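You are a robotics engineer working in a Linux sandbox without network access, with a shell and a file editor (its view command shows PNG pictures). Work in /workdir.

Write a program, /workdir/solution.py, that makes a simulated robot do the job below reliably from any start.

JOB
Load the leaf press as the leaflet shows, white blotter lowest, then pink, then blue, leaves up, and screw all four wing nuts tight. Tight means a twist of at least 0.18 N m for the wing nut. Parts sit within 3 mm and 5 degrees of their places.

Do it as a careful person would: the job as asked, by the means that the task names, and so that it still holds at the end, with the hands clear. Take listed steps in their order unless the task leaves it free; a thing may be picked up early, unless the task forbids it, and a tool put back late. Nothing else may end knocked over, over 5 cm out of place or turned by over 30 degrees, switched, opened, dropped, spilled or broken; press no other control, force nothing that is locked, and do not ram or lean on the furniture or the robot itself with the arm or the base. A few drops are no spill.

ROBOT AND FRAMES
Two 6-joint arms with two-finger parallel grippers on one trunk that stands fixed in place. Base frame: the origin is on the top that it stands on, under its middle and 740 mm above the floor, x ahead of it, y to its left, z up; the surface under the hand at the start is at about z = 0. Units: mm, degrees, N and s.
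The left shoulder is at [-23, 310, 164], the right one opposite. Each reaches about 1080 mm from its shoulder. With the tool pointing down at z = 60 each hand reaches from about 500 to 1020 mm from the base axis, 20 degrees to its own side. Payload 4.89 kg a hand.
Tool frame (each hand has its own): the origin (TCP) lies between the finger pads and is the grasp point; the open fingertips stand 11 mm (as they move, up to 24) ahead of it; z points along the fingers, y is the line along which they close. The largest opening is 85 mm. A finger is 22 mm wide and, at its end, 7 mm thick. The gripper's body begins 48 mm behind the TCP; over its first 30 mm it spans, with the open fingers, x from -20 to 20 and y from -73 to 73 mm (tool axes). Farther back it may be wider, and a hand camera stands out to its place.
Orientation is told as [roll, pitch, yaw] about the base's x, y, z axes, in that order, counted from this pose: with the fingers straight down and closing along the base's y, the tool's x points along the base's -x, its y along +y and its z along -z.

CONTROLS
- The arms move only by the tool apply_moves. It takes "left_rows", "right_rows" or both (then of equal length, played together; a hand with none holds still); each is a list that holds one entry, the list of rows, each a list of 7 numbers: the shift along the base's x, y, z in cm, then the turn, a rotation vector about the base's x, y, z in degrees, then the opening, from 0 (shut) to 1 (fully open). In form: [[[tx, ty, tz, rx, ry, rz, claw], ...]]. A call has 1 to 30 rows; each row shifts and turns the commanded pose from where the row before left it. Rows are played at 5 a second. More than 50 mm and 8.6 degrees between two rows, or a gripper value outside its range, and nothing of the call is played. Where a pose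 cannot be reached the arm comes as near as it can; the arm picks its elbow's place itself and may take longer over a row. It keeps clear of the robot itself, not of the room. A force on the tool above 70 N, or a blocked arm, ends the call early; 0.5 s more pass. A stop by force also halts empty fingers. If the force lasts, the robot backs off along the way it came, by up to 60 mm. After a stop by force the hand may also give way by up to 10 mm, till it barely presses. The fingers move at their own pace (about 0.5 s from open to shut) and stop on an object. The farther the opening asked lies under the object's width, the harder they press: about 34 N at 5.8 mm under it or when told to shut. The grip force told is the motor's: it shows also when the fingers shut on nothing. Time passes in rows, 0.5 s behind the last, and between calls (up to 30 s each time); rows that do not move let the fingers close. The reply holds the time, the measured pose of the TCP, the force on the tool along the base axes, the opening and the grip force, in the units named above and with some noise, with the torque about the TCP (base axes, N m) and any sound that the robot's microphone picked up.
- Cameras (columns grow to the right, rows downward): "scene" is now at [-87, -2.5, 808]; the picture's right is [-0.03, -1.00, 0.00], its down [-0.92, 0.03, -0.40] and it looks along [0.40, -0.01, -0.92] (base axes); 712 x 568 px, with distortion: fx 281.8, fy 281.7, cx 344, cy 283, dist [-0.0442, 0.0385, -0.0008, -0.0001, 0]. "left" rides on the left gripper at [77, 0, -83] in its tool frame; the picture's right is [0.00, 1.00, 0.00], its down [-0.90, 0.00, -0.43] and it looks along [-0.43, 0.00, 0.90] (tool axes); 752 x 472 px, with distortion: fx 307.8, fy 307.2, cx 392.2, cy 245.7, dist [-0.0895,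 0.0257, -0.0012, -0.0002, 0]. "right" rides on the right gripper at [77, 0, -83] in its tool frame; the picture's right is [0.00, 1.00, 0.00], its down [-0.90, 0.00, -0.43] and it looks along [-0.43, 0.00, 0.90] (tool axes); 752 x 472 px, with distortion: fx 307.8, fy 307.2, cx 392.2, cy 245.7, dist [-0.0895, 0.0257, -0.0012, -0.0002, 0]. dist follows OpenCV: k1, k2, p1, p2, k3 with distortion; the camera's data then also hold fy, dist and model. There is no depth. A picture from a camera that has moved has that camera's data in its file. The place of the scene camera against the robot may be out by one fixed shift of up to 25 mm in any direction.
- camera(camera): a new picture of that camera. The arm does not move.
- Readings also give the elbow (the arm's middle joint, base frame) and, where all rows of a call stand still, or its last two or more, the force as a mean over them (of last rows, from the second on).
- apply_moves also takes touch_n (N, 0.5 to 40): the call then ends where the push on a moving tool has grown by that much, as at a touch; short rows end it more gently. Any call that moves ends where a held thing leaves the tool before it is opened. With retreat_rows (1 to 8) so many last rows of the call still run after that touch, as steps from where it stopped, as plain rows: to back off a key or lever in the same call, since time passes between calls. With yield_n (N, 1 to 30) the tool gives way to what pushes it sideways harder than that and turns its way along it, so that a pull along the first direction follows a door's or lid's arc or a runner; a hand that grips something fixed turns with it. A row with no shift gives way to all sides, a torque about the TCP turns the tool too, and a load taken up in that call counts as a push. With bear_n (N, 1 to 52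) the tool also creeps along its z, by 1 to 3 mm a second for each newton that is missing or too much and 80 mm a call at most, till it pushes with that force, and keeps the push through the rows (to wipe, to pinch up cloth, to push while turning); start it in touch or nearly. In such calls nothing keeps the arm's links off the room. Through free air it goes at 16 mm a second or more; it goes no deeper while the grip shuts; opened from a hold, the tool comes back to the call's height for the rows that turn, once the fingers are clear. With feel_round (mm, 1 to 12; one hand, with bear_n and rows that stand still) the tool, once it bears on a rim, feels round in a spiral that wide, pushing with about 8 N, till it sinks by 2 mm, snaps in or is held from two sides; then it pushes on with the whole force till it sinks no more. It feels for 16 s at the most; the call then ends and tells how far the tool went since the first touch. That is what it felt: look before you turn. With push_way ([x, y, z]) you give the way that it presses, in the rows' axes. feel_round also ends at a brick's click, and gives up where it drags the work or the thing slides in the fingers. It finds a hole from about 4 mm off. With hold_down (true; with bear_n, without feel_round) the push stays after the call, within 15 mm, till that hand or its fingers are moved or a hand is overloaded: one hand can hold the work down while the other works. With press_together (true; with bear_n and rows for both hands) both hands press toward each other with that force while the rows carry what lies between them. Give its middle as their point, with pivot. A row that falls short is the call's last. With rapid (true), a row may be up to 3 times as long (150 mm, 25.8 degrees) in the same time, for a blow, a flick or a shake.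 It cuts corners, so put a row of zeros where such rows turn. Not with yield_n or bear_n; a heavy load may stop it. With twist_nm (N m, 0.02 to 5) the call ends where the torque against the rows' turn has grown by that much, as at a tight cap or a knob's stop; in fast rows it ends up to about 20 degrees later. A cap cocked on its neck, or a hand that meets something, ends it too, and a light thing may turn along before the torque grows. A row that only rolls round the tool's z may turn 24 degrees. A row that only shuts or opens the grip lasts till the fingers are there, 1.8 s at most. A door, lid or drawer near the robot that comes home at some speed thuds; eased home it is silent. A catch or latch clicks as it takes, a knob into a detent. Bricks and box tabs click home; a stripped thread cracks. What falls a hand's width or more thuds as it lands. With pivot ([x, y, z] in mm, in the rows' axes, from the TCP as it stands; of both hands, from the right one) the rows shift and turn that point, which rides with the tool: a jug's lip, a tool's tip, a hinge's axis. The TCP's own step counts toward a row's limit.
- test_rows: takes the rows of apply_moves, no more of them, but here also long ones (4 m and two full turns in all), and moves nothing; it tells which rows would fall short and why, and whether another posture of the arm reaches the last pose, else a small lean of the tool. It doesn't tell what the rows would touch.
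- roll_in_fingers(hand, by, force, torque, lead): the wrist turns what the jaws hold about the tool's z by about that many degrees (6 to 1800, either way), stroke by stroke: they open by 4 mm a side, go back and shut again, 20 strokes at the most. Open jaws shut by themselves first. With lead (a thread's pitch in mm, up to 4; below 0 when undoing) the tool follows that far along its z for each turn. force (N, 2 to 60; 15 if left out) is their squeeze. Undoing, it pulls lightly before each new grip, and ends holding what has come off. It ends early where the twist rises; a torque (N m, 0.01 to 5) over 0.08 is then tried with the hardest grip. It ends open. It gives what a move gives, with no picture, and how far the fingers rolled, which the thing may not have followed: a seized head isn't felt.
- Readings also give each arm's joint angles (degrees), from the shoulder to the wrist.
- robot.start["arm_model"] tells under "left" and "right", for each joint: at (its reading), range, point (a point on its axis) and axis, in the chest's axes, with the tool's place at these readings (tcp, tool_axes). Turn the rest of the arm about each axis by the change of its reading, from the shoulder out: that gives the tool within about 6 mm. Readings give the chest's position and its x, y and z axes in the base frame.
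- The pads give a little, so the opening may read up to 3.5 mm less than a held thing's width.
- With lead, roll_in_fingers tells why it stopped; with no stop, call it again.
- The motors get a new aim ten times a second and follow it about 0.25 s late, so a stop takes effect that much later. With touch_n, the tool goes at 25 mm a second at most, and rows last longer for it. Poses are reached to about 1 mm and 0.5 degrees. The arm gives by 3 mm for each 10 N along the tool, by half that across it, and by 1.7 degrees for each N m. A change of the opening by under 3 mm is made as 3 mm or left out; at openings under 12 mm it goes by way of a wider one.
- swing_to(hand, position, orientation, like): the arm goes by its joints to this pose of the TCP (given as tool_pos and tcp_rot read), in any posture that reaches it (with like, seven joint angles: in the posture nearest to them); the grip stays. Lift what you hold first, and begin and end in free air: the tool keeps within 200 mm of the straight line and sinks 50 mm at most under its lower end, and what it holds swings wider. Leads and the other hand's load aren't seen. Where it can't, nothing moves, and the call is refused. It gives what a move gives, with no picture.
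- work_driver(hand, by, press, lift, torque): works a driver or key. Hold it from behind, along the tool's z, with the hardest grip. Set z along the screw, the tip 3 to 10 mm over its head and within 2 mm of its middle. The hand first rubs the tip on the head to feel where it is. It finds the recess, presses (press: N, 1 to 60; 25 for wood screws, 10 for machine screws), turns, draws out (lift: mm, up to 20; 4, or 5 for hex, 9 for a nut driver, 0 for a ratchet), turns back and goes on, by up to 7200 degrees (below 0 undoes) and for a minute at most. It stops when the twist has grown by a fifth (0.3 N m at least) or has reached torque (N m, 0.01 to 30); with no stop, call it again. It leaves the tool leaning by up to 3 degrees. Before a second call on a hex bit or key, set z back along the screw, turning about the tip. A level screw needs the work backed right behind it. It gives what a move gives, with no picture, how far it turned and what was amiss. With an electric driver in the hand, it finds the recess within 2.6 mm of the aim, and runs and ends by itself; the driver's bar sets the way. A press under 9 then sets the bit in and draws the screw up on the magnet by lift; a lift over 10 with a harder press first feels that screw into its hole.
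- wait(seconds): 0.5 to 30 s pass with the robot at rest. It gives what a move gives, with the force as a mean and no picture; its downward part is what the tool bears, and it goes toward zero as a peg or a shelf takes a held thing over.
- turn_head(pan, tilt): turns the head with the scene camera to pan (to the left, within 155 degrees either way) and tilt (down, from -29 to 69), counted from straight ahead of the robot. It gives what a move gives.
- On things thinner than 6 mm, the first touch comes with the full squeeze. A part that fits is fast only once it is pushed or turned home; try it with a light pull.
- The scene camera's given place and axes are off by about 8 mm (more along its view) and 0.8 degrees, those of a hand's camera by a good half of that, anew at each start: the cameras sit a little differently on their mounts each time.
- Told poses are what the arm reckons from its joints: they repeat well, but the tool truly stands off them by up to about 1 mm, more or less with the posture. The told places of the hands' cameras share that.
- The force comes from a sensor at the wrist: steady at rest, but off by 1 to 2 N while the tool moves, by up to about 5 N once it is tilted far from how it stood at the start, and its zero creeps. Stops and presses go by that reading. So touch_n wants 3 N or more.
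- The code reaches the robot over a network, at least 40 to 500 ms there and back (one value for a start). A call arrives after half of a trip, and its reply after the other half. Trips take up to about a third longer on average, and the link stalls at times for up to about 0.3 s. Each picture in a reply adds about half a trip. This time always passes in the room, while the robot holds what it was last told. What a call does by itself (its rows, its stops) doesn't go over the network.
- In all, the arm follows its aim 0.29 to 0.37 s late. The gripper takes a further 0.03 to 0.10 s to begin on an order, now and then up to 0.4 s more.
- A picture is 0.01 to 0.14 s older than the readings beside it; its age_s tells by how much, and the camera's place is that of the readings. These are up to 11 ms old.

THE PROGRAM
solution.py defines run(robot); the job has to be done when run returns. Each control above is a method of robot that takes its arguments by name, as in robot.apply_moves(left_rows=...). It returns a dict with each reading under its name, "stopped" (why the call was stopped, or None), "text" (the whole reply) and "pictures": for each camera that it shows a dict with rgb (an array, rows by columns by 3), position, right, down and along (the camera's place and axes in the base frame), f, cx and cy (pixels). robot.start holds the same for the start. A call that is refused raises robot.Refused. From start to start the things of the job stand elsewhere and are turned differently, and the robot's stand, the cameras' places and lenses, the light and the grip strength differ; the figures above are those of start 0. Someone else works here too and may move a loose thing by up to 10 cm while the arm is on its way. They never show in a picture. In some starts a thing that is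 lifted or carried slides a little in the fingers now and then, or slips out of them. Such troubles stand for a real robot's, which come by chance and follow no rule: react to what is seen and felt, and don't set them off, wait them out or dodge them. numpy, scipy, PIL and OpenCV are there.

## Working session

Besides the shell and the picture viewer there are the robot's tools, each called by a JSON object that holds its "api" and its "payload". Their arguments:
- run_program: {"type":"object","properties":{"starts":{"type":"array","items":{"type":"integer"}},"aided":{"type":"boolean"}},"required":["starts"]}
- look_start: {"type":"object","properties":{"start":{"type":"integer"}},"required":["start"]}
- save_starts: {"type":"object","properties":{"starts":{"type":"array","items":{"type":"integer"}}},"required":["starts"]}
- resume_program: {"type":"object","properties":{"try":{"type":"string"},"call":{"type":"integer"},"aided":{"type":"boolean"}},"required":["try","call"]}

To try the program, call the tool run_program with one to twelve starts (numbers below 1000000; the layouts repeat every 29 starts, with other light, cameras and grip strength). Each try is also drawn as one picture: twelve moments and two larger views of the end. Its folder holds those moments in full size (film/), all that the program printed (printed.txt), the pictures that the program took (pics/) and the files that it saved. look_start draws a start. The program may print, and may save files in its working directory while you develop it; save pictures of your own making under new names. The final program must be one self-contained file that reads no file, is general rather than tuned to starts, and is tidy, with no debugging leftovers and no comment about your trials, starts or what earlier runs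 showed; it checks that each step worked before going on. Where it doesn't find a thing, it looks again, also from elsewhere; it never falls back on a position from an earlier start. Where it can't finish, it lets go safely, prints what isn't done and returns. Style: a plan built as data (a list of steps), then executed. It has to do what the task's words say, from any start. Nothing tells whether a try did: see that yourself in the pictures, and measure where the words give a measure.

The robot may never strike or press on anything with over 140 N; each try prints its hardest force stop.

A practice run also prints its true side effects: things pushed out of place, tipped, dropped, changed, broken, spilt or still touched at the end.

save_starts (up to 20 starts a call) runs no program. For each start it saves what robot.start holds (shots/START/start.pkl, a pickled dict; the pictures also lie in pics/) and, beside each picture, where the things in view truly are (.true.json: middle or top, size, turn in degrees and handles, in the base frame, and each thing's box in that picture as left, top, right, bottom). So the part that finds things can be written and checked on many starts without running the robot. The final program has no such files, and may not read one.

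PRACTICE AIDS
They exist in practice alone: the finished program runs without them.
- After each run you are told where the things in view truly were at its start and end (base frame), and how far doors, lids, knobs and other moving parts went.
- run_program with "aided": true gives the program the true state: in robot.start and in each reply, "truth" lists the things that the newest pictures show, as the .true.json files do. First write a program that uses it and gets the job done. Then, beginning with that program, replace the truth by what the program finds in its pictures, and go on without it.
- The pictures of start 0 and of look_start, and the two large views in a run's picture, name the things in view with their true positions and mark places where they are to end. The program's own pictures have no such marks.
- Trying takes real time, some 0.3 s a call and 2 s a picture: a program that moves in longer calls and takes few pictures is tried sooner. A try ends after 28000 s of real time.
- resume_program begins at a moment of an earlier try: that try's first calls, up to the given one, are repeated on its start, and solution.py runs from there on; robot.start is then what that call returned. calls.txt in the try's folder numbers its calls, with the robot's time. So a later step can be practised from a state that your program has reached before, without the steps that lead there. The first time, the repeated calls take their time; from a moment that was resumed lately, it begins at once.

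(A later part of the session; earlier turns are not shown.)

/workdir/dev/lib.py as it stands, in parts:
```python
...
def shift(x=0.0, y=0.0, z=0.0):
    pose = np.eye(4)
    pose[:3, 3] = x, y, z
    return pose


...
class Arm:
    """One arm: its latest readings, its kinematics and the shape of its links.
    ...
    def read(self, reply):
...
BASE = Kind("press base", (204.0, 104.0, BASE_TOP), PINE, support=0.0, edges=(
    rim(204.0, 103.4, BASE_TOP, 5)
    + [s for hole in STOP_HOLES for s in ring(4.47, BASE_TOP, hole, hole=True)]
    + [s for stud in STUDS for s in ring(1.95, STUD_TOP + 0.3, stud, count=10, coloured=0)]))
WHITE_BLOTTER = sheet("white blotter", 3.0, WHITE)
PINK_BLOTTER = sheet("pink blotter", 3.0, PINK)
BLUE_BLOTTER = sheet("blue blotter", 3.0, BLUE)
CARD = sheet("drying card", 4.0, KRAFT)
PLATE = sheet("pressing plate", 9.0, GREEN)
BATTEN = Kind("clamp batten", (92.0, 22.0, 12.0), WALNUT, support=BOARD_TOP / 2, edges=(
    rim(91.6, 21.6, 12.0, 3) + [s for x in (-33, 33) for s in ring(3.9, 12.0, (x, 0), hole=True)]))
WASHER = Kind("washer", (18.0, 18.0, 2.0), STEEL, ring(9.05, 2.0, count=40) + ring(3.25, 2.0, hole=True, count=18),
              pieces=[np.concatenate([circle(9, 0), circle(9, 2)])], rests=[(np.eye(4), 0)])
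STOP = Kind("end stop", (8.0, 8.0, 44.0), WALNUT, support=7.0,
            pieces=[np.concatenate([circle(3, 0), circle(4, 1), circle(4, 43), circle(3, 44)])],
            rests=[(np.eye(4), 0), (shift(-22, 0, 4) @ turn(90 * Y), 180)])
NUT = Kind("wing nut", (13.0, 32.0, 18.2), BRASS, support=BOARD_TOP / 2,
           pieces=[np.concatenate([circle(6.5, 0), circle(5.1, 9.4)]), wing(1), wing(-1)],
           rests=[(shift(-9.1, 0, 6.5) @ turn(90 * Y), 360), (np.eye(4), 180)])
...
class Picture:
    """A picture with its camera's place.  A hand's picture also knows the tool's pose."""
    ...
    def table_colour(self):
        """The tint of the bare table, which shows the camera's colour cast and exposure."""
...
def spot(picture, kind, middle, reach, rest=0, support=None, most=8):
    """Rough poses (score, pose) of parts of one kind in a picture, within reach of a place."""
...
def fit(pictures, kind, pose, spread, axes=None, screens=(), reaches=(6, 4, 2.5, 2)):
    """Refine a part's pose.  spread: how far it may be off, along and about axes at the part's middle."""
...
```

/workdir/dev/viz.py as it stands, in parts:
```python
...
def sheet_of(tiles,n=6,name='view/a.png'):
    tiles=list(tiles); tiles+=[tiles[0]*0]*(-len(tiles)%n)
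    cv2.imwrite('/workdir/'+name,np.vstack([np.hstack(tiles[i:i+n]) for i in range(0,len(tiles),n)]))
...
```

{"api": "run_program", "payload": {"starts": [15,16,17,18,19,20,21,22,23,24,25,26], "aided": true}}

```text
start 15: the program ran to its end; ended at 52 s after 26 calls; force stops 0; side effects: none; picture: runs/011_start15/film.png
truly, at the start (base frame, mm): leaf press base middle [295.0, -292.0, 34.0], turned -37.0 degrees; end stop middle [308.0, -39.0, 29.0], turned -83.0 degrees; end stop middle [267.0, -68.0, 29.0], turned -83.0 degrees; ivy blotter middle [425.0, -27.0, 16.0], turned 7.0 degrees; drying card middle [430.0, -673.0, 16.0], turned -1.0 degrees; fern blotter middle [405.0, 147.0, 16.0], turned 7.0 degrees; drying card middle [433.0, -497.0, 16.0], turned -1.0 degrees; willow blotter middle [415.0, 60.0, 16.0], turned 7.0 degrees; drying card middle [432.0, -585.0, 16.0], turned -1.0 degrees; pressing plate middle [269.0, 85.0, 19.0], turned -83.0 degrees; clamp batten middle [270.0, -679.0, 12.0], turned -30.0 degrees; clamp batten middle [130.0, -680.0, 6.0], turned 164.0 degrees; wide washer middle [194.0, 140.0, 15.0], turned -83.0 degrees; wide washer middle [200.0, 90.0, 15.0], turned -83.0 degrees; wide washer middle [206.0, 41.0, 15.0], turned -83.0 degrees; wide washer middle [211.0, -9.0, 15.0], turned -83.0 degrees
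truly, at the end (base frame, mm): leaf press base middle [295.0, -292.0, 34.0], turned -37.0 degrees; end stop middle [308.0, -39.0, 29.0], turned -83.0 degrees; end stop middle [267.0, -68.0, 29.0], turned -83.0 degrees; ivy blotter middle [425.0, -27.0, 16.0], turned 7.0 degrees; drying card middle [430.0, -673.0, 16.0], turned -1.0 degrees; fern blotter middle [405.0, 147.0, 16.0], turned 7.0 degrees; drying card middle [433.0, -497.0, 16.0], turned -1.0 degrees; willow blotter middle [415.0, 60.0, 16.0], turned 7.0 degrees; drying card middle [432.0, -585.0, 16.0], turned -1.0 degrees; pressing plate middle [269.0, 85.0, 19.0], turned -83.0 degrees; clamp batten middle [270.0, -679.0, 12.0], turned -30.0 degrees; clamp batten middle [130.0, -680.0, 6.0], turned 164.0 degrees; wide washer middle [194.0, 140.0, 15.0], turned -83.0 degrees; wide washer middle [200.0, 90.0, 15.0], turned -83.0 degrees; wide washer middle [206.0, 41.0, 15.0], turned -83.0 degrees; wide washer middle [211.0, -9.0, 15.0], turned -83.0 degrees

start 16: the program ran to its end; ended at 46 s after 25 calls; force stops 0; side effects: none; picture: runs/011_start16/film.png
truly, at the start (base frame, mm): leaf press base middle [227.0, 43.0, 34.0], turned 7.0 degrees; ivy blotter middle [386.0, 196.0, 16.0], turned -12.0 degrees; drying card middle [415.0, -375.0, 16.0], turned -3.0 degrees; fern blotter middle [421.0, 368.0, 16.0], turned -12.0 degrees; drying card middle [424.0, -199.0, 16.0], turned -3.0 degrees; willow blotter middle [403.0, 282.0, 16.0], turned -12.0 degrees; drying card middle [419.0, -287.0, 16.0], turned -3.0 degrees; pressing plate middle [272.0, 352.0, 19.0], turned -102.0 degrees; clamp batten middle [109.0, -209.0, 6.0], turned -121.0 degrees; clamp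 batten middle [292.0, -345.0, 12.0], turned -93.0 degrees; wide washer middle [198.0, 329.0, 15.0], turned -102.0 degrees; wide washer middle [188.0, 280.0, 15.0], turned -102.0 degrees; wing nut middle [295.0, -172.0, 13.0], turned -27.0 degrees; wing nut middle [187.0, -212.0, 6.0], turned -131.0 degrees; wing nut middle [204.0, -259.0, 13.0], turned -25.0 degrees; wing nut middle [281.0, -221.0, 13.0], turned -71.0 degrees
truly, at the end (base frame, mm): leaf press base middle [227.0, 43.0, 34.0], turned 7.0 degrees; ivy blotter middle [386.0, 196.0, 16.0], turned -12.0 degrees; drying card middle [415.0, -375.0, 16.0], turned -3.0 degrees; fern blotter middle [421.0, 368.0, 16.0], turned -12.0 degrees; drying card middle [424.0, -199.0, 16.0], turned -3.0 degrees; willow blotter middle [403.0, 282.0, 16.0], turned -12.0 degrees; drying card middle [419.0, -287.0, 16.0], turned -3.0 degrees; pressing plate middle [272.0, 352.0, 19.0], turned -102.0 degrees; clamp batten middle [109.0, -209.0, 6.0], turned -121.0 degrees; clamp batten middle [292.0, -345.0, 12.0], turned -93.0 degrees; wide washer middle [218.0, 427.0, 15.0], turned -102.0 degrees; wide washer middle [208.0, 378.0, 15.0], turned -102.0 degrees; wide washer middle [198.0, 329.0, 15.0], turned -102.0 degrees; wide washer middle [188.0, 280.0, 15.0], turned -102.0 degrees; wing nut middle [295.0, -172.0, 13.0], turned -27.0 degrees; wing nut middle [187.0, -212.0, 6.0], turned -131.0 degrees

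start 17: the program ran to its end; ended at 53 s after 27 calls; force stops 0; side effects: none; picture: runs/011_start17/film.png
truly, at the start (base frame, mm): leaf press base middle [336.0, -293.0, 34.0], turned -102.0 degrees; end stop middle [290.0, -37.0, 29.0], turned -87.0 degrees; end stop middle [247.0, -64.0, 29.0], turned -87.0 degrees; ivy blotter middle [408.0, -33.0, 16.0], turned 3.0 degrees; drying card middle [425.0, -661.0, 16.0], turned 0.0 degrees; fern blotter middle [398.0, 143.0, 16.0], turned 3.0 degrees; drying card middle [425.0, -485.0, 16.0], turned 0.0 degrees; willow blotter middle [403.0, 55.0, 16.0], turned 3.0 degrees; drying card middle [425.0, -573.0, 16.0], turned 0.0 degrees; pressing plate middle [259.0, 89.0, 19.0], turned -87.0 degrees; clamp batten middle [301.0, -508.0, 12.0], turned -90.0 degrees; clamp batten middle [242.0, -708.0, 11.0], turned -163.0 degrees; wide washer middle [188.0, 149.0, 15.0], turned -87.0 degrees; wide washer middle [190.0, 99.0, 15.0], turned -87.0 degrees; wide washer middle [193.0, 49.0, 15.0], turned -87.0 degrees; wide washer middle [196.0, -1.0, 15.0], turned -87.0 degrees
truly, at the end (base frame, mm): leaf press base middle [336.0, -293.0, 34.0], turned -102.0 degrees; end stop middle [290.0, -37.0, 29.0], turned -87.0 degrees; end stop middle [247.0, -64.0, 29.0], turned -87.0 degrees; ivy blotter middle [408.0, -33.0, 16.0], turned 3.0 degrees; drying card middle [425.0, -661.0, 16.0], turned 0.0 degrees; fern blotter middle [398.0, 143.0, 16.0], turned 3.0 degrees; drying card middle [425.0, -485.0, 16.0], turned 0.0 degrees; willow blotter middle [403.0, 55.0, 16.0], turned 3.0 degrees; drying card middle [425.0, -573.0, 16.0], turned 0.0 degrees; pressing plate middle [259.0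, 89.0, 19.0], turned -87.0 degrees; clamp batten middle [301.0, -508.0, 12.0], turned -90.0 degrees; clamp batten middle [242.0, -708.0, 11.0], turned -163.0 degrees; wide washer middle [188.0, 149.0, 15.0], turned -87.0 degrees; wide washer middle [190.0, 99.0, 15.0], turned -87.0 degrees; wide washer middle [193.0, 49.0, 15.0], turned -87.0 degrees; wide washer middle [196.0, -1.0, 15.0], turned -87.0 degrees

start 18: the program ran to its end; ended at 43 s after 25 calls; force stops 0; side effects: none; picture: runs/011_start18/film.png
truly, at the start (base frame, mm): leaf press base middle [326.0, 259.0, 34.0], turned 133.0 degrees; end stop middle [276.0, 472.0, 29.0], turned -96.0 degrees; end stop middle [230.0, 453.0, 29.0], turned -96.0 degrees; ivy blotter middle [393.0, 457.0, 16.0], turned -6.0 degrees; drying card middle [425.0, -158.0, 16.0], turned 0.0 degrees; fern blotter middle [412.0, 632.0, 16.0], turned -6.0 degrees; drying card middle [425.0, 18.0, 16.0], turned 0.0 degrees; willow blotter middle [403.0, 545.0, 16.0], turned -6.0 degrees; drying card middle [425.0, -70.0, 16.0], turned 0.0 degrees; pressing plate middle [266.0, 602.0, 19.0], turned -96.0 degrees; clamp batten middle [257.0, -210.0, 11.0], turned -57.0 degrees; clamp batten middle [72.0, -101.0, 6.0], turned -62.0 degrees; wide washer middle [205.0, 672.0, 15.0], turned -96.0 degrees; wide washer middle [200.0, 622.0, 15.0], turned -96.0 degrees; wide washer middle [194.0, 572.0, 15.0], turned -96.0 degrees; wide washer middle [189.0, 522.0, 15.0], turned -96.0 degrees
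truly, at the end (base frame, mm): leaf press base middle [326.0, 259.0, 34.0], turned 133.0 degrees; end stop middle [276.0, 472.0, 29.0], turned -96.0 degrees; end stop middle [230.0, 453.0, 29.0], turned -96.0 degrees; ivy blotter middle [393.0, 457.0, 16.0], turned -6.0 degrees; drying card middle [425.0, -158.0, 16.0], turned 0.0 degrees; fern blotter middle [412.0, 632.0, 16.0], turned -6.0 degrees; drying card middle [425.0, 18.0, 16.0], turned 0.0 degrees; willow blotter middle [403.0, 545.0, 16.0], turned -6.0 degrees; drying card middle [425.0, -70.0, 16.0], turned 0.0 degrees; pressing plate middle [266.0, 602.0, 19.0], turned -96.0 degrees; clamp batten middle [257.0, -210.0, 11.0], turned -57.0 degrees; clamp batten middle [72.0, -101.0, 6.0], turned -62.0 degrees; wide washer middle [205.0, 672.0, 15.0], turned -96.0 degrees; wide washer middle [200.0, 622.0, 15.0], turned -96.0 degrees; wide washer middle [194.0, 572.0, 15.0], turned -96.0 degrees; wide washer middle [189.0, 522.0, 15.0], turned -96.0 degrees

start 19: the program ran to its end; ended at 44 s after 25 calls; force stops 0; side effects: none; picture: runs/011_start19/film.png
truly, at the start (base frame, mm): leaf press base middle [275.0, 272.0, 34.0], turned -101.0 degrees; end stop middle [296.0, 466.0, 29.0], turned -93.0 degrees; end stop middle [250.0, 444.0, 29.0], turned -93.0 degrees; ivy blotter middle [414.0, 457.0, 16.0], turned -3.0 degrees; drying card middle [425.0, -158.0, 16.0], turned 0.0 degrees; fern blotter middle [424.0, 632.0, 16.0], turned -3.0 degrees; drying card middle [425.0, 18.0, 16.0], turned 0.0 degrees; willow blotter middle [419.0, 544.0, 16.0], turned -3.0 degrees; drying card middle [425.0, -70.0, 16.0], turned 0.0 degrees; pressing plate middle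 [280.0, 595.0, 19.0], turned -93.0 degrees; clamp batten middle [121.0, -44.0, 6.0], turned 74.0 degrees; clamp batten middle [138.0, -196.0, 6.0], turned 136.0 degrees; wide washer middle [215.0, 662.0, 15.0], turned -93.0 degrees; wide washer middle [212.0, 612.0, 15.0], turned -93.0 degrees; wide washer middle [209.0, 562.0, 15.0], turned -93.0 degrees; wide washer middle [206.0, 512.0, 15.0], turned -93.0 degrees
truly, at the end (base frame, mm): leaf press base middle [275.0, 272.0, 34.0], turned -101.0 degrees; end stop middle [296.0, 466.0, 29.0], turned -93.0 degrees; end stop middle [250.0, 444.0, 29.0], turned -93.0 degrees; ivy blotter middle [414.0, 457.0, 16.0], turned -3.0 degrees; drying card middle [425.0, -158.0, 16.0], turned 0.0 degrees; fern blotter middle [424.0, 632.0, 16.0], turned -3.0 degrees; drying card middle [425.0, 18.0, 16.0], turned 0.0 degrees; willow blotter middle [419.0, 544.0, 16.0], turned -3.0 degrees; drying card middle [425.0, -70.0, 16.0], turned 0.0 degrees; pressing plate middle [280.0, 595.0, 19.0], turned -93.0 degrees; clamp batten middle [121.0, -44.0, 6.0], turned 74.0 degrees; clamp batten middle [138.0, -196.0, 6.0], turned 136.0 degrees; wide washer middle [215.0, 662.0, 15.0], turned -93.0 degrees; wide washer middle [212.0, 612.0, 15.0], turned -93.0 degrees; wide washer middle [209.0, 562.0, 15.0], turned -93.0 degrees; wide washer middle [206.0, 512.0, 15.0], turned -93.0 degrees

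start 20: the program ran to its end; ended at 40 s after 25 calls; force stops 0; side effects: none; picture: runs/011_start20/film.png
truly, at the start (base frame, mm): leaf press base middle [366.0, 231.0, 34.0], turned 34.0 degrees; end stop middle [284.0, 463.0, 29.0], turned -89.0 degrees; end stop middle [241.0, 438.0, 29.0], turned -89.0 degrees; ivy blotter middle [402.0, 464.0, 16.0], turned 1.0 degrees; drying card middle [432.0, -143.0, 16.0], turned 2.0 degrees; fern blotter middle [398.0, 640.0, 16.0], turned 1.0 degrees; drying card middle [426.0, 33.0, 16.0], turned 2.0 degrees; willow blotter middle [400.0, 552.0, 16.0], turned 1.0 degrees; drying card middle [429.0, -55.0, 16.0], turned 2.0 degrees; pressing plate middle [257.0, 590.0, 19.0], turned -89.0 degrees; clamp batten middle [274.0, -85.0, 12.0], turned -167.0 degrees; clamp batten middle [237.0, 11.0, 12.0], turned -134.0 degrees; wide washer middle [188.0, 652.0, 15.0], turned -89.0 degrees; wide washer middle [189.0, 602.0, 15.0], turned -89.0 degrees; wide washer middle [190.0, 552.0, 15.0], turned -89.0 degrees; wide washer middle [191.0, 502.0, 15.0], turned -89.0 degrees
truly, at the end (base frame, mm): leaf press base middle [366.0, 231.0, 34.0], turned 34.0 degrees; end stop middle [284.0, 463.0, 29.0], turned -89.0 degrees; end stop middle [241.0, 438.0, 29.0], turned -89.0 degrees; ivy blotter middle [402.0, 464.0, 16.0], turned 1.0 degrees; drying card middle [432.0, -143.0, 16.0], turned 2.0 degrees; fern blotter middle [398.0, 640.0, 16.0], turned 1.0 degrees; drying card middle [426.0, 33.0, 16.0], turned 2.0 degrees; willow blotter middle [400.0, 552.0, 16.0], turned 1.0 degrees; drying card middle [429.0, -55.0, 16.0], turned 2.0 degrees; pressing plate middle [257.0, 590.0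, 19.0], turned -89.0 degrees; clamp batten middle [274.0, -85.0, 12.0], turned -167.0 degrees; clamp batten middle [237.0, 11.0, 12.0], turned -134.0 degrees; wide washer middle [188.0, 652.0, 15.0], turned -89.0 degrees; wide washer middle [189.0, 602.0, 15.0], turned -89.0 degrees; wide washer middle [190.0, 552.0, 15.0], turned -89.0 degrees; wide washer middle [191.0, 502.0, 15.0], turned -89.0 degrees

start 21: the program ran to its end; ended at 42 s after 25 calls; force stops 0; side effects: none; picture: runs/011_start21/film.png
truly, at the start (base frame, mm): leaf press base middle [239.0, 232.0, 34.0], turned 130.0 degrees; end stop middle [283.0, 468.0, 29.0], turned -89.0 degrees; ivy blotter middle [401.0, 467.0, 16.0], turned 1.0 degrees; drying card middle [425.0, -158.0, 16.0], turned 0.0 degrees; fern blotter middle [399.0, 643.0, 16.0], turned 1.0 degrees; drying card middle [425.0, 18.0, 16.0], turned 0.0 degrees; willow blotter middle [400.0, 555.0, 16.0], turned 1.0 degrees; drying card middle [425.0, -70.0, 16.0], turned 0.0 degrees; pressing plate middle [257.0, 595.0, 19.0], turned -89.0 degrees; clamp batten middle [184.0, -83.0, 11.0], turned 156.0 degrees; clamp batten middle [334.0, -254.0, 6.0], turned -2.0 degrees; wide washer middle [188.0, 657.0, 15.0], turned -89.0 degrees; wide washer middle [189.0, 607.0, 15.0], turned -89.0 degrees; wing nut middle [305.0, -42.0, 13.0], turned 35.0 degrees; wing nut middle [202.0, 50.0, 13.0], turned -96.0 degrees; wing nut middle [126.0, 48.0, 7.0], turned 103.0 degrees
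truly, at the end (base frame, mm): leaf press base middle [239.0, 232.0, 34.0], turned 130.0 degrees; end stop middle [283.0, 468.0, 29.0], turned -89.0 degrees; end stop middle [240.0, 443.0, 29.0], turned -89.0 degrees; ivy blotter middle [401.0, 467.0, 16.0], turned 1.0 degrees; drying card middle [425.0, -158.0, 16.0], turned 0.0 degrees; fern blotter middle [399.0, 643.0, 16.0], turned 1.0 degrees; drying card middle [425.0, 18.0, 16.0], turned 0.0 degrees; willow blotter middle [400.0, 555.0, 16.0], turned 1.0 degrees; drying card middle [425.0, -70.0, 16.0], turned 0.0 degrees; pressing plate middle [257.0, 595.0, 19.0], turned -89.0 degrees; clamp batten middle [184.0, -83.0, 11.0], turned 156.0 degrees; clamp batten middle [334.0, -254.0, 6.0], turned -2.0 degrees; wide washer middle [188.0, 657.0, 15.0], turned -89.0 degrees; wide washer middle [189.0, 607.0, 15.0], turned -89.0 degrees; wide washer middle [190.0, 557.0, 15.0], turned -89.0 degrees; wide washer middle [191.0, 507.0, 15.0], turned -89.0 degrees

start 22: the program ran to its end; ended at 39 s after 25 calls; force stops 0; side effects: none; picture: runs/011_start22/film.png
truly, at the start (base frame, mm): leaf press base middle [244.0, 232.0, 34.0], turned -83.0 degrees; end stop middle [291.0, 484.0, 29.0], turned -87.0 degrees; end stop middle [248.0, 458.0, 29.0], turned -87.0 degrees; ivy blotter middle [409.0, 488.0, 16.0], turned 3.0 degrees; drying card middle [427.0, -163.0, 16.0], turned -2.0 degrees; fern blotter middle [400.0, 663.0, 16.0], turned 3.0 degrees; drying card middle [432.0, 13.0, 16.0], turned -2.0 degrees; willow blotter middle [405.0, 576.0, 16.0], turned 3.0 degrees; drying card middle [429.0, -75.0, 16.0], turned -2.0 degrees; pressing plate middle [261.0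, 611.0, 19.0], turned -87.0 degrees; clamp batten middle [106.0, 25.0, 6.0], turned -92.0 degrees; clamp batten middle [314.0, -199.0, 12.0], turned 87.0 degrees; wide washer middle [190.0, 670.0, 15.0], turned -87.0 degrees; wide washer middle [192.0, 620.0, 15.0], turned -87.0 degrees; wide washer middle [195.0, 570.0, 15.0], turned -87.0 degrees; wide washer middle [197.0, 521.0, 15.0], turned -87.0 degrees
truly, at the end (base frame, mm): leaf press base middle [244.0, 232.0, 34.0], turned -83.0 degrees; end stop middle [291.0, 484.0, 29.0], turned -87.0 degrees; end stop middle [248.0, 458.0, 29.0], turned -87.0 degrees; ivy blotter middle [409.0, 488.0, 16.0], turned 3.0 degrees; drying card middle [427.0, -163.0, 16.0], turned -2.0 degrees; fern blotter middle [400.0, 663.0, 16.0], turned 3.0 degrees; drying card middle [432.0, 13.0, 16.0], turned -2.0 degrees; willow blotter middle [405.0, 576.0, 16.0], turned 3.0 degrees; drying card middle [429.0, -75.0, 16.0], turned -2.0 degrees; pressing plate middle [261.0, 611.0, 19.0], turned -87.0 degrees; clamp batten middle [106.0, 25.0, 6.0], turned -92.0 degrees; clamp batten middle [314.0, -199.0, 12.0], turned 87.0 degrees; wide washer middle [190.0, 670.0, 15.0], turned -87.0 degrees; wide washer middle [192.0, 620.0, 15.0], turned -87.0 degrees; wide washer middle [195.0, 570.0, 15.0], turned -87.0 degrees; wide washer middle [197.0, 521.0, 15.0], turned -87.0 degrees

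start 23: the program ran to its end; ended at 45 s after 26 calls; force stops 0; side effects: none; picture: runs/011_start23/film.png
truly, at the start (base frame, mm): leaf press base middle [338.0, -114.0, 34.0], turned -151.0 degrees; end stop middle [281.0, 141.0, 29.0], turned -98.0 degrees; end stop middle [235.0, 123.0, 29.0], turned -98.0 degrees; ivy blotter middle [398.0, 123.0, 16.0], turned -8.0 degrees; drying card middle [425.0, -458.0, 16.0], turned 0.0 degrees; fern blotter middle [421.0, 298.0, 16.0], turned -8.0 degrees; drying card middle [425.0, -282.0, 16.0], turned 0.0 degrees; willow blotter middle [410.0, 210.0, 16.0], turned -8.0 degrees; drying card middle [425.0, -370.0, 16.0], turned 0.0 degrees; pressing plate middle [275.0, 271.0, 19.0], turned -98.0 degrees; clamp batten middle [250.0, -390.0, 12.0], turned 12.0 degrees; clamp batten middle [83.0, -294.0, 6.0], turned -109.0 degrees; wide washer middle [216.0, 342.0, 15.0], turned -98.0 degrees; wide washer middle [209.0, 293.0, 15.0], turned -98.0 degrees; wide washer middle [202.0, 243.0, 15.0], turned -98.0 degrees; wide washer middle [196.0, 194.0, 15.0], turned -98.0 degrees
truly, at the end (base frame, mm): leaf press base middle [338.0, -114.0, 34.0], turned -151.0 degrees; end stop middle [281.0, 141.0, 29.0], turned -98.0 degrees; end stop middle [235.0, 123.0, 29.0], turned -98.0 degrees; ivy blotter middle [398.0, 123.0, 16.0], turned -8.0 degrees; drying card middle [425.0, -458.0, 16.0], turned 0.0 degrees; fern blotter middle [421.0, 298.0, 16.0], turned -8.0 degrees; drying card middle [425.0, -282.0, 16.0], turned 0.0 degrees; willow blotter middle [410.0, 210.0, 16.0], turned -8.0 degrees; drying card middle [425.0, -370.0, 16.0], turned 0.0 degrees; pressing plate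 middle [275.0, 271.0, 19.0], turned -98.0 degrees; clamp batten middle [250.0, -390.0, 12.0], turned 12.0 degrees; clamp batten middle [83.0, -294.0, 6.0], turned -109.0 degrees; wide washer middle [216.0, 342.0, 15.0], turned -98.0 degrees; wide washer middle [209.0, 293.0, 15.0], turned -98.0 degrees; wide washer middle [202.0, 243.0, 15.0], turned -98.0 degrees; wide washer middle [196.0, 194.0, 15.0], turned -98.0 degrees

start 24: the program ran to its end; ended at 42 s after 25 calls; force stops 0; side effects: none; picture: runs/011_start24/film.png
truly, at the start (base frame, mm): leaf press base middle [340.0, 225.0, 34.0], turned -175.0 degrees; end stop middle [279.0, 464.0, 29.0], turned -99.0 degrees; end stop middle [232.0, 447.0, 29.0], turned -99.0 degrees; ivy blotter middle [395.0, 445.0, 16.0], turned -9.0 degrees; drying card middle [435.0, -122.0, 16.0], turned 1.0 degrees; fern blotter middle [422.0, 619.0, 16.0], turned -9.0 degrees; drying card middle [432.0, 54.0, 16.0], turned 1.0 degrees; willow blotter middle [409.0, 532.0, 16.0], turned -9.0 degrees; drying card middle [434.0, -34.0, 16.0], turned 1.0 degrees; pressing plate middle [274.0, 595.0, 19.0], turned -99.0 degrees; clamp batten middle [120.0, -114.0, 6.0], turned 22.0 degrees; clamp batten middle [119.0, 33.0, 6.0], turned 87.0 degrees; wide washer middle [216.0, 667.0, 15.0], turned -99.0 degrees; wide washer middle [209.0, 618.0, 15.0], turned -99.0 degrees; wide washer middle [202.0, 568.0, 15.0], turned -99.0 degrees; wide washer middle [194.0, 519.0, 15.0], turned -99.0 degrees
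truly, at the end (base frame, mm): leaf press base middle [340.0, 225.0, 34.0], turned -175.0 degrees; end stop middle [279.0, 464.0, 29.0], turned -99.0 degrees; end stop middle [232.0, 447.0, 29.0], turned -99.0 degrees; ivy blotter middle [395.0, 445.0, 16.0], turned -9.0 degrees; drying card middle [435.0, -122.0, 16.0], turned 1.0 degrees; fern blotter middle [422.0, 619.0, 16.0], turned -9.0 degrees; drying card middle [432.0, 54.0, 16.0], turned 1.0 degrees; willow blotter middle [409.0, 532.0, 16.0], turned -9.0 degrees; drying card middle [434.0, -34.0, 16.0], turned 1.0 degrees; pressing plate middle [274.0, 595.0, 19.0], turned -99.0 degrees; clamp batten middle [120.0, -114.0, 6.0], turned 22.0 degrees; clamp batten middle [119.0, 33.0, 6.0], turned 87.0 degrees; wide washer middle [216.0, 667.0, 15.0], turned -99.0 degrees; wide washer middle [209.0, 618.0, 15.0], turned -99.0 degrees; wide washer middle [202.0, 568.0, 15.0], turned -99.0 degrees; wide washer middle [194.0, 519.0, 15.0], turned -99.0 degrees

start 25: the program ran to its end; ended at 55 s after 25 calls; force stops 0; side effects: none; picture: runs/011_start25/film.png
truly, at the start (base frame, mm): leaf press base middle [310.0, 263.0, 34.0], turned 13.0 degrees; end stop middle [300.0, 465.0, 29.0], turned -94.0 degrees; end stop middle [255.0, 444.0, 29.0], turned -94.0 degrees; ivy blotter middle [418.0, 455.0, 16.0], turned -4.0 degrees; drying card middle [422.0, -180.0, 16.0], turned -1.0 degrees; fern blotter middle [430.0, 631.0, 16.0], turned -4.0 degrees; drying card middle [424.0, -4.0, 16.0], turned -1.0 degrees; willow blotter middle [424.0, 543.0, 16.0], turned -4.0 degrees; drying card middle [423.0, -92.0, 16.0], turned -1.0 degrees; pressing plate middle [285.0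, 595.0, 19.0], turned -94.0 degrees; clamp batten middle [293.0, -199.0, 12.0], turned -113.0 degrees; clamp batten middle [230.0, -27.0, 12.0], turned 18.0 degrees; wide washer middle [222.0, 662.0, 15.0], turned -94.0 degrees; wide washer middle [218.0, 612.0, 15.0], turned -94.0 degrees; wide washer middle [215.0, 562.0, 15.0], turned -94.0 degrees; wide washer middle [211.0, 512.0, 15.0], turned -94.0 degrees
truly, at the end (base frame, mm): leaf press base middle [310.0, 263.0, 34.0], turned 13.0 degrees; end stop middle [300.0, 465.0, 29.0], turned -94.0 degrees; end stop middle [255.0, 444.0, 29.0], turned -94.0 degrees; ivy blotter middle [418.0, 455.0, 16.0], turned -4.0 degrees; drying card middle [422.0, -180.0, 16.0], turned -1.0 degrees; fern blotter middle [430.0, 631.0, 16.0], turned -4.0 degrees; drying card middle [424.0, -4.0, 16.0], turned -1.0 degrees; willow blotter middle [424.0, 543.0, 16.0], turned -4.0 degrees; drying card middle [423.0, -92.0, 16.0], turned -1.0 degrees; pressing plate middle [285.0, 595.0, 19.0], turned -94.0 degrees; clamp batten middle [293.0, -199.0, 12.0], turned -113.0 degrees; clamp batten middle [230.0, -27.0, 12.0], turned 18.0 degrees; wide washer middle [222.0, 662.0, 15.0], turned -94.0 degrees; wide washer middle [218.0, 612.0, 15.0], turned -94.0 degrees; wide washer middle [215.0, 562.0, 15.0], turned -94.0 degrees; wide washer middle [211.0, 512.0, 15.0], turned -94.0 degrees

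start 26: the program ran to its end; ended at 46 s after 25 calls; force stops 0; side effects: none; picture: runs/011_start26/film.png
truly, at the start (base frame, mm): leaf press base middle [294.0, 250.0, 34.0], turned 90.0 degrees; end stop middle [292.0, 476.0, 29.0], turned -95.0 degrees; end stop middle [246.0, 455.0, 29.0], turned -95.0 degrees; ivy blotter middle [409.0, 463.0, 16.0], turned -5.0 degrees; drying card middle [434.0, -137.0, 16.0], turned 0.0 degrees; fern blotter middle [425.0, 639.0, 16.0], turned -5.0 degrees; drying card middle [433.0, 39.0, 16.0], turned 0.0 degrees; willow blotter middle [417.0, 551.0, 16.0], turned -5.0 degrees; drying card middle [433.0, -49.0, 16.0], turned 0.0 degrees; pressing plate middle [279.0, 605.0, 19.0], turned -95.0 degrees; clamp batten middle [128.0, 53.0, 6.0], turned 80.0 degrees; clamp batten middle [192.0, -35.0, 6.0], turned -92.0 degrees; wide washer middle [217.0, 674.0, 15.0], turned -95.0 degrees; wide washer middle [213.0, 624.0, 15.0], turned -95.0 degrees; wide washer middle [208.0, 574.0, 15.0], turned -95.0 degrees; wide washer middle [204.0, 524.0, 15.0], turned -95.0 degrees
truly, at the end (base frame, mm): leaf press base middle [294.0, 250.0, 34.0], turned 90.0 degrees; end stop middle [292.0, 476.0, 29.0], turned -95.0 degrees; end stop middle [246.0, 455.0, 29.0], turned -95.0 degrees; ivy blotter middle [409.0, 463.0, 16.0], turned -5.0 degrees; drying card middle [434.0, -137.0, 16.0], turned 0.0 degrees; fern blotter middle [425.0, 639.0, 16.0], turned -5.0 degrees; drying card middle [433.0, 39.0, 16.0], turned 0.0 degrees; willow blotter middle [417.0, 551.0, 16.0], turned -5.0 degrees; drying card middle [433.0, -49.0, 16.0], turned 0.0 degrees; pressing plate middle [279.0,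 605.0, 19.0], turned -95.0 degrees; clamp batten middle [128.0, 53.0, 6.0], turned 80.0 degrees; clamp batten middle [192.0, -35.0, 6.0], turned -92.0 degrees; wide washer middle [217.0, 674.0, 15.0], turned -95.0 degrees; wide washer middle [213.0, 624.0, 15.0], turned -95.0 degrees; wide washer middle [208.0, 574.0, 15.0], turned -95.0 degrees; wide washer middle [204.0, 524.0, 15.0], turned -95.0 degrees
```

{"api": "run_program", "payload": {"starts": [27,28], "aided": true}}

```text
start 27: the program ran to its end; ended at 44 s after 25 calls; force stops 0; side effects: none; picture: runs/012_start27/film.png
truly, at the start (base frame, mm): leaf press base middle [221.0, 14.0, 34.0], turned -18.0 degrees; end stop middle [301.0, 257.0, 29.0], turned -87.0 degrees; end stop middle [259.0, 230.0, 29.0], turned -87.0 degrees; ivy blotter middle [419.0, 261.0, 16.0], turned 3.0 degrees; drying card middle [434.0, -361.0, 16.0], turned 2.0 degrees; fern blotter middle [410.0, 437.0, 16.0], turned 3.0 degrees; drying card middle [429.0, -185.0, 16.0], turned 2.0 degrees; willow blotter middle [415.0, 349.0, 16.0], turned 3.0 degrees; drying card middle [431.0, -273.0, 16.0], turned 2.0 degrees; pressing plate middle [270.0, 383.0, 19.0], turned -87.0 degrees; clamp batten middle [294.0, -266.0, 12.0], turned 85.0 degrees; clamp batten middle [68.0, -218.0, 6.0], turned 57.0 degrees; wide washer middle [207.0, 293.0, 15.0], turned -87.0 degrees; wing nut middle [166.0, -266.0, 7.0], turned 34.0 degrees; wing nut middle [285.0, -191.0, 13.0], turned 32.0 degrees; wing nut middle [47.0, -312.0, 7.0], turned -69.0 degrees
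truly, at the end (base frame, mm): leaf press base middle [221.0, 14.0, 34.0], turned -18.0 degrees; end stop middle [301.0, 257.0, 29.0], turned -87.0 degrees; end stop middle [259.0, 230.0, 29.0], turned -87.0 degrees; ivy blotter middle [419.0, 261.0, 16.0], turned 3.0 degrees; drying card middle [434.0, -361.0, 16.0], turned 2.0 degrees; fern blotter middle [410.0, 437.0, 16.0], turned 3.0 degrees; drying card middle [429.0, -185.0, 16.0], turned 2.0 degrees; willow blotter middle [415.0, 349.0, 16.0], turned 3.0 degrees; drying card middle [431.0, -273.0, 16.0], turned 2.0 degrees; pressing plate middle [270.0, 383.0, 19.0], turned -87.0 degrees; clamp batten middle [294.0, -266.0, 12.0], turned 85.0 degrees; clamp batten middle [68.0, -218.0, 6.0], turned 57.0 degrees; wide washer middle [199.0, 442.0, 15.0], turned -87.0 degrees; wide washer middle [202.0, 392.0, 15.0], turned -87.0 degrees; wide washer middle [205.0, 343.0, 15.0], turned -87.0 degrees; wide washer middle [207.0, 293.0, 15.0], turned -87.0 degrees

start 28: the program ran to its end; ended at 45 s after 25 calls; force stops 0; side effects: none; picture: runs/012_start28/film.png
truly, at the start (base frame, mm): leaf press base middle [243.0, -17.0, 34.0], turned -166.0 degrees; end stop middle [311.0, 262.0, 29.0], turned -89.0 degrees; end stop middle [267.0, 237.0, 29.0], turned -89.0 degrees; ivy blotter middle [429.0, 263.0, 16.0], turned 1.0 degrees; drying card middle [425.0, -358.0, 16.0], turned 0.0 degrees; fern blotter middle [425.0, 439.0, 16.0], turned 1.0 degrees; drying card middle [425.0, -182.0, 16.0], turned 0.0 degrees; willow blotter middle [427.0, 351.0, 16.0], turned 1.0 degrees; drying card middle [425.0, -270.0, 16.0], turned 0.0 degrees; pressing plate middle [284.0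, 390.0, 19.0], turned -89.0 degrees; clamp batten middle [304.0, -257.0, 12.0], turned -85.0 degrees; wide washer middle [215.0, 401.0, 15.0], turned -89.0 degrees; wide washer middle [217.0, 351.0, 15.0], turned -89.0 degrees; wide washer middle [218.0, 301.0, 15.0], turned -89.0 degrees; wing nut middle [254.0, -234.0, 13.0], turned -124.0 degrees; wing nut middle [193.0, -249.0, 8.0], turned -38.0 degrees
truly, at the end (base frame, mm): leaf press base middle [243.0, -17.0, 34.0], turned -166.0 degrees; end stop middle [311.0, 262.0, 29.0], turned -89.0 degrees; end stop middle [267.0, 237.0, 29.0], turned -89.0 degrees; ivy blotter middle [429.0, 263.0, 16.0], turned 1.0 degrees; drying card middle [425.0, -358.0, 16.0], turned 0.0 degrees; fern blotter middle [425.0, 439.0, 16.0], turned 1.0 degrees; drying card middle [425.0, -182.0, 16.0], turned 0.0 degrees; willow blotter middle [427.0, 351.0, 16.0], turned 1.0 degrees; drying card middle [425.0, -270.0, 16.0], turned 0.0 degrees; pressing plate middle [284.0, 390.0, 19.0], turned -89.0 degrees; clamp batten middle [185.0, -336.0, 11.0], turned -18.0 degrees; clamp batten middle [304.0, -257.0, 12.0], turned -85.0 degrees; wide washer middle [214.0, 451.0, 15.0], turned -89.0 degrees; wide washer middle [215.0, 401.0, 15.0], turned -89.0 degrees; wide washer middle [217.0, 351.0, 15.0], turned -89.0 degrees; wide washer middle [218.0, 301.0, 15.0], turned -89.0 degrees
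```

```bash
cd /workdir && cat > dev/mk_truth.py <<'E'
import pickle,glob,json,collections
T={}
for s in range(29):
    f=[f for r in('009','010','011','012') for f in glob.glob(f'runs/{r}_start{s}/shots.pkl')][0]
    D=pickle.load(open(f,'rb')); S={}
    for e in D:
        tr=e[4] or []
        if isinstance(tr,dict): tr=[x for v in tr.values() for x in v]
        for t in tr: S[(t['name'],tuple(t['centre']))]={k:v for k,v in t.items() if k!='box'}
    T[s]=(f,list(S.values()))
pickle.dump(T,open('dev/truth.pkl','wb'))
for s,(f,L) in T.items():
    c=collections.Counter(t['name'] for t in L)
    print(s,len(L),' '.join('(%d,%d z%d-%d y%d t%d)'%(*t['centre'][:2],*t['foot_top_z'],t['yaw'],t['tilt']) for t in L if 'nut' in t['name']))
E
python3 dev/mk_truth.py
```

```text
0 18 (219,-429 z6-19 y88 t90) (255,-508 z0-18 y-164 t0)
1 21 (67,-53 z0-13 y173 t90) (231,-66 z6-19 y40 t90) (275,-149 z6-19 y146 t90) (290,-207 z-5-17 y143 t90)
2 17 (303,-255 z6-19 y133 t90)
3 20 (251,-119 z6-19 y-97 t90) (311,-121 z6-19 y-12 t90) (91,38 z0-13 y-175 t90) (174,36 z0-13 y-38 t90)
4 21 (151,31 z0-13 y-165 t90) (97,-148 z0-13 y161 t90) (219,34 z6-19 y-141 t90) (141,-101 z0-13 y145 t90)
5 18 (292,-253 z6-19 y107 t90) (252,-296 z6-19 y-174 t90)
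6 21 (147,68 z0-13 y79 t90) (104,11 z0-13 y-82 t90) (215,39 z6-19 y-105 t90) (286,-135 z6-19 y144 t90)
7 21 (147,-17 z0-13 y-92 t90) (249,-157 z6-19 y-178 t90) (213,57 z6-19 y-54 t90) (59,-68 z0-13 y82 t90)
8 21 (155,48 z0-13 y-54 t90) (309,-37 z6-19 y26 t90) (116,-33 z0-13 y159 t90) (60,-62 z0-13 y-162 t90)
9 17 (312,-429 z6-19 y60 t90)
10 17 (131,-178 z0-13 y0 t90)
11 16 
12 19 (214,-100 z6-19 y170 t90) (139,-200 z0-13 y-9 t90) (77,-179 z0-13 y83 t90)
13 20 (260,38 z6-19 y83 t90) (112,13 z0-13 y-20 t90) (312,-116 z6-19 y-74 t90) (116,-56 z0-13 y-108 t90)
14 20 (312,-126 z6-19 y64 t90) (279,-181 z6-19 y64 t90) (279,-71 z6-19 y-15 t90) (49,-161 z0-13 y-138 t90)
15 16 
16 20 (295,-172 z6-19 y-27 t90) (187,-212 z-5-18 y-131 t100) (204,-259 z6-19 y-25 t90) (281,-221 z6-19 y-71 t90)
17 17 
18 20 (310,-21 z6-19 y-122 t90) (303,27 z6-19 y-26 t90) (147,46 z0-13 y-69 t90) (190,-43 z0-13 y-85 t90)
19 21 (60,-98 z0-13 y85 t90) (299,52 z6-19 y-68 t90) (186,46 z0-13 y-94 t90) (228,-200 z6-19 y-69 t90)
20 21 (137,25 z0-13 y-121 t90) (54,-125 z0-13 y85 t90) (80,-62 z0-13 y133 t90) (143,-76 z0-13 y-30 t90)
21 20 (305,-42 z6-19 y35 t90) (202,50 z6-19 y-96 t90) (126,48 z0-13 y103 t90) (277,15 z6-19 y153 t90)
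22 20 (313,16 z6-19 y28 t90) (231,28 z6-19 y85 t90) (65,-94 z0-13 y130 t90) (161,-26 z0-13 y113 t90)
23 16 
24 20 (220,-152 z6-19 y-34 t90) (219,-42 z6-19 y98 t90) (305,-101 z6-19 y37 t90) (299,38 z6-19 y-36 t90)
25 21 (89,-31 z0-13 y-56 t90) (100,47 z0-13 y-123 t90) (124,-160 z0-13 y-44 t90) (190,-93 z-5-17 y-173 t90)
26 19 (314,-105 z6-19 y44 t90) (313,36 z6-19 y55 t90) (121,-155 z0-13 y144 t90)
27 19 (166,-266 z0-13 y34 t90) (285,-191 z6-19 y32 t90) (47,-312 z0-13 y-69 t90)
28 18 (254,-234 z6-19 y-124 t90) (257,-407 z-5-17 y160 t90)
```

```bash
cd /workdir && cat >> dev/viz.py <<'E'
def survey_pics(s):
    f,truth=pickle.load(open('/workdir/dev/truth.pkl','rb'))[s]
    D=pickle.load(open('/workdir/'+f,'rb')); st=pickle.load(open(f'/workdir/shots/{s}/start.pkl','rb'))
    A={n:Arm(n,st) for n in('left','right')}; P=[]
    for tag,h,rd,p,_ in D:
        if h=='scene': continue
        p=dict(p); p['rgb']=cv2.imdecode(p['rgb'],1); A[h].read(rd); P.append(Picture(p,A[h]))
    return P,A,truth,st
E
cat > /tmp/a.py <<'E'
import sys; sys.path.insert(0,'dev')
from viz import *
ims=[]
for s in (0,11,17):
    P,A,truth,st=survey_pics(s)
    print([p.grey.round(2).tolist() for p in P])
    ims+=[cv2.resize(np.uint8(p.rgb[...,::-1]),(376,236),interpolation=cv2.INTER_AREA) for p in P]
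sheet_of(ims,5)
E
python3 /tmp/a.py
```

```text
[[-0.09, -0.1, 5.11], [-0.08, -0.1, 5.16], [-0.07, -0.11, 5.06], [-0.1, -0.12, 4.88], [-0.07, -0.19, 4.69], [-0.07, -0.1, 4.81], [-0.07, -0.09, 4.95], [-0.06, -0.1, 4.86], [-0.12, -0.11, 4.82], [-0.13, -0.13, 4.78]]
[[-0.06, -0.09, 4.9], [-0.07, -0.09, 4.96], [-0.06, -0.09, 4.93], [-0.07, -0.11, 4.75], [-0.07, -0.12, 4.57], [-0.07, -0.11, 4.92], [-0.06, -0.11, 4.99], [-0.07, -0.13, 4.99], [-0.11, -0.14, 4.86], [-0.11, -0.14, 4.81]]
[[-0.07, -0.08, 4.7], [-0.09, -0.08, 4.82], [-0.07, -0.07, 4.75], [-0.07, -0.07, 4.68], [-0.07, -0.07, 4.73], [-0.09, -0.1, 4.79], [-0.06, -0.08, 5.06], [-0.08, -0.12, 4.89], [-0.08, -0.13, 4.95], [-0.08, -0.12, 4.92]]
```

View /workdir/view/a.png

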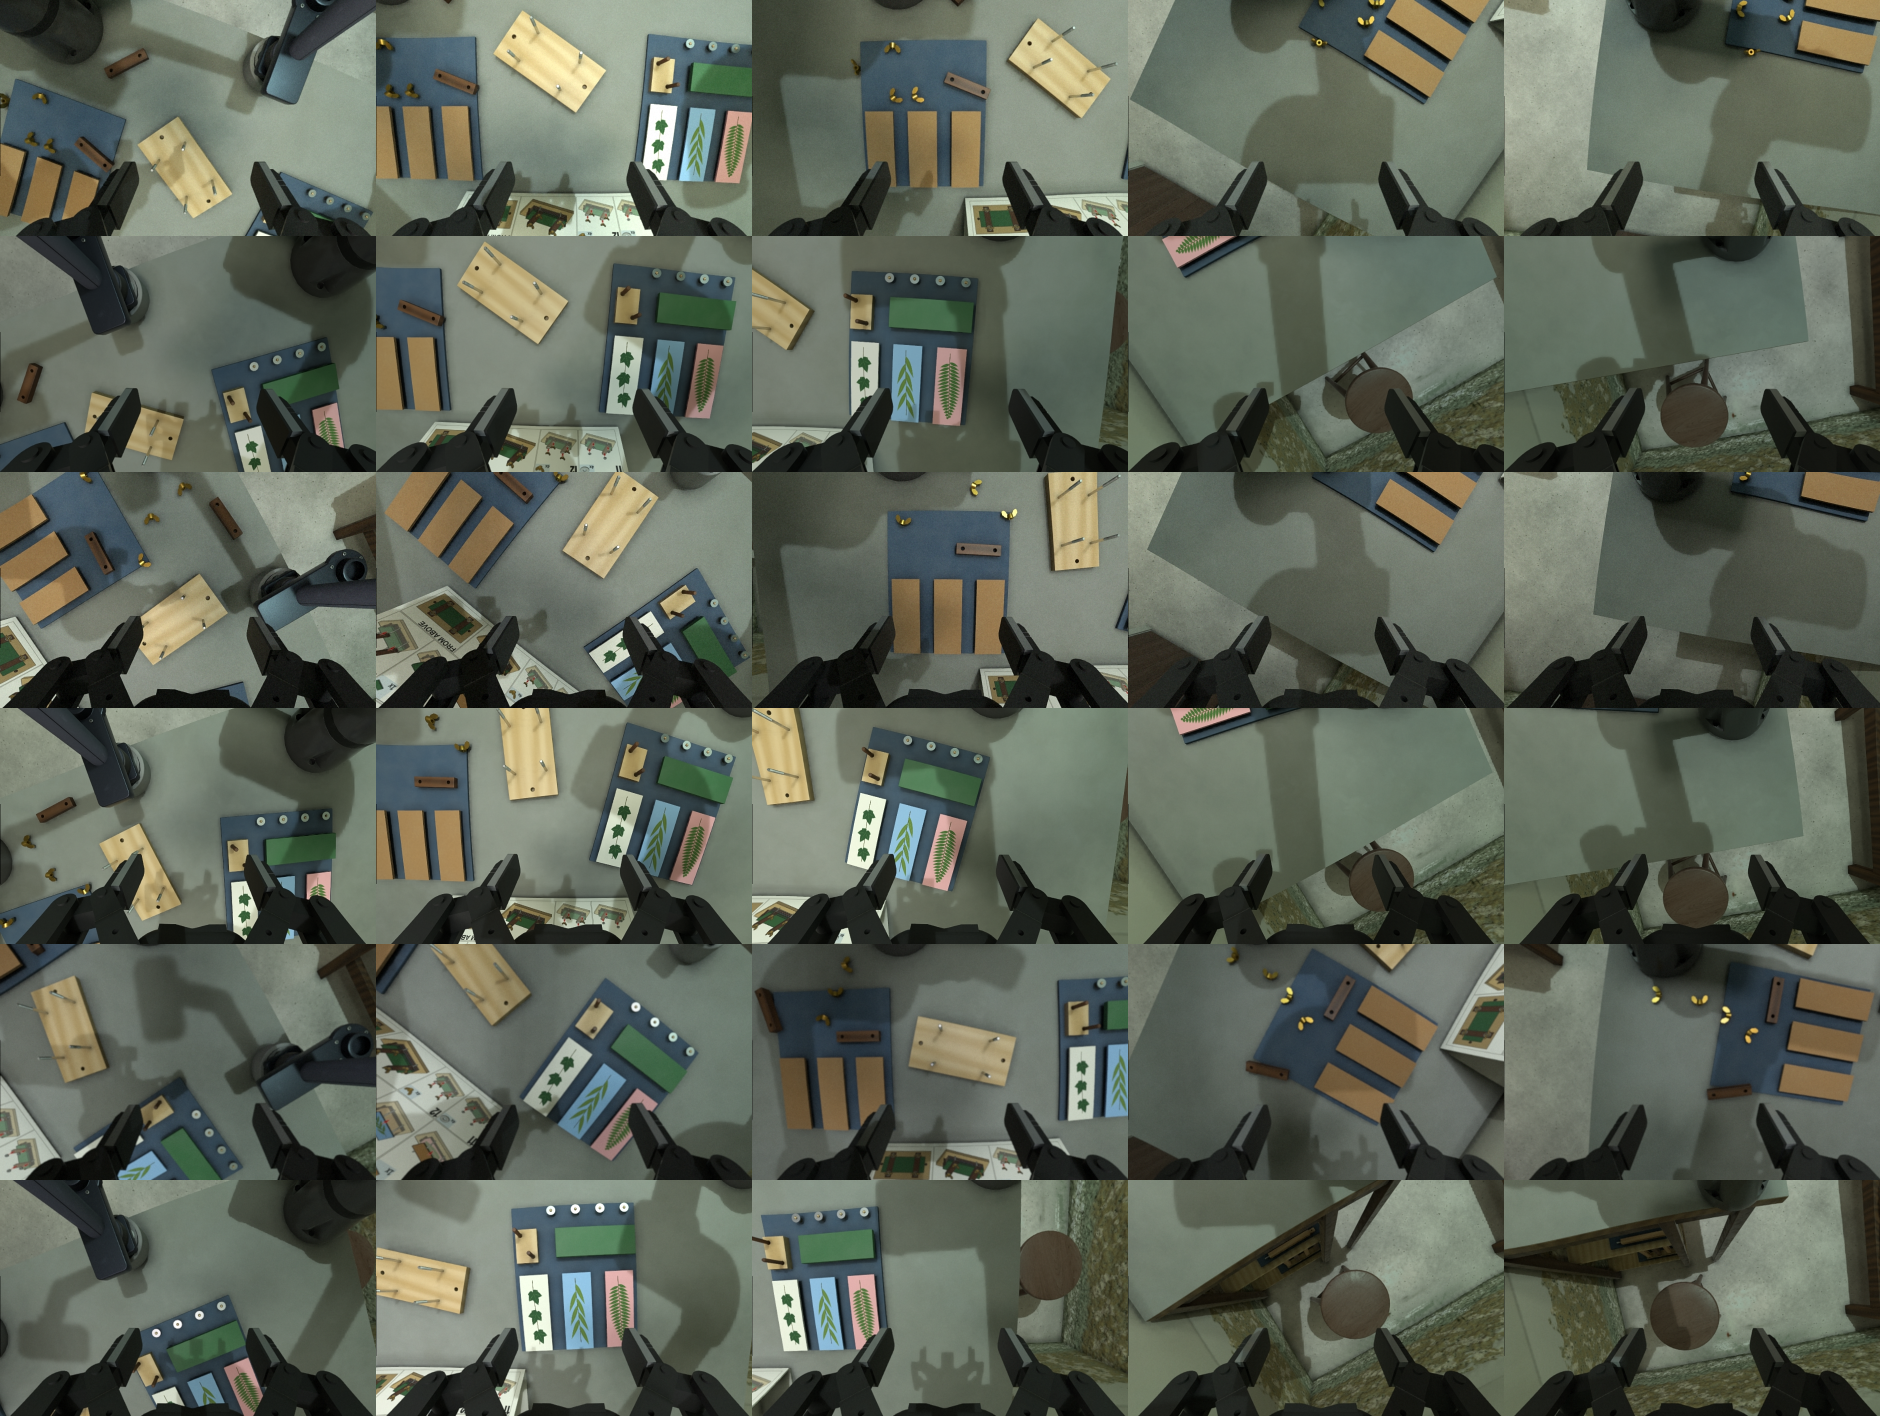

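```bash
cd /workdir && cat > /tmp/det.py <<'E'
import sys; sys.path.insert(0,'/workdir/dev')
from viz import *
KINDS=[BASE,WHITE_BLOTTER,PINK_BLOTTER,BLUE_BLOTTER,CARD,PLATE,BATTEN,WASHER,STOP,NUT]
def work(s):
    cv2.setNumThreads(1)
    P,A,truth,st=survey_pics(s); out=[]; tt={}
    for a in A.values():
        a.grey=np.median([p.grey for p in P if p.arm is a][:3],0)
    for i,p in enumerate(P):
        p.grey=p.table_colour()
        c=p.pose[:3,3]
        for ki,kind in enumerate(KINDS):
            t=time.time()
            for rest in range(len(kind.rests) if kind is NUT else 1):
                for sc,pose in spot(p,kind,c,330,rest):
                    scr=[(shift(*pose[:2,3],10),(40,40,28))] if kind is STOP else []
                    f=fit([p],kind,pose,(4,4,6,8,8,8) if kind is NUT else (4,4,6,4,4,5) if kind is BATTEN else (4,4,6,1,1,5),screens=scr)
                    out.append((i,ki,rest,sc,f.pose,f.quality,f.shown,f.colour))
            tt[kind.name]=tt.get(kind.name,0)+time.time()-t
    pickle.dump(out,open(f'/tmp/det{s}.pkl','wb')); return s,{k:round(v,1) for k,v in tt.items()}
if __name__=='__main__':
    import multiprocessing as mp
    with mp.Pool(2) as pool:
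        for r in pool.imap(work,map(int,sys.argv[1:])): print(r)
E
export OMP_NUM_THREADS=1 OPENBLAS_NUM_THREADS=1; time python3 /tmp/det.py 0 11
```

```text
(0, {'press base': 5.9, 'white blotter': 12.1, 'pink blotter': 1.2, 'blue blotter': 1.1, 'drying card': 4.9, 'pressing plate': 2.1, 'clamp batten': 11.8, 'washer': 3.7, 'end stop': 5.0, 'wing nut': 18.0})
(11, {'press base': 5.9, 'white blotter': 13.8, 'pink blotter': 1.4, 'blue blotter': 1.3, 'drying card': 4.6, 'pressing plate': 2.0, 'clamp batten': 11.8, 'washer': 3.6, 'end stop': 5.1, 'wing nut': 15.3})
real	1m7.002s
user	2m9.959s
sys	0m1.324s
```

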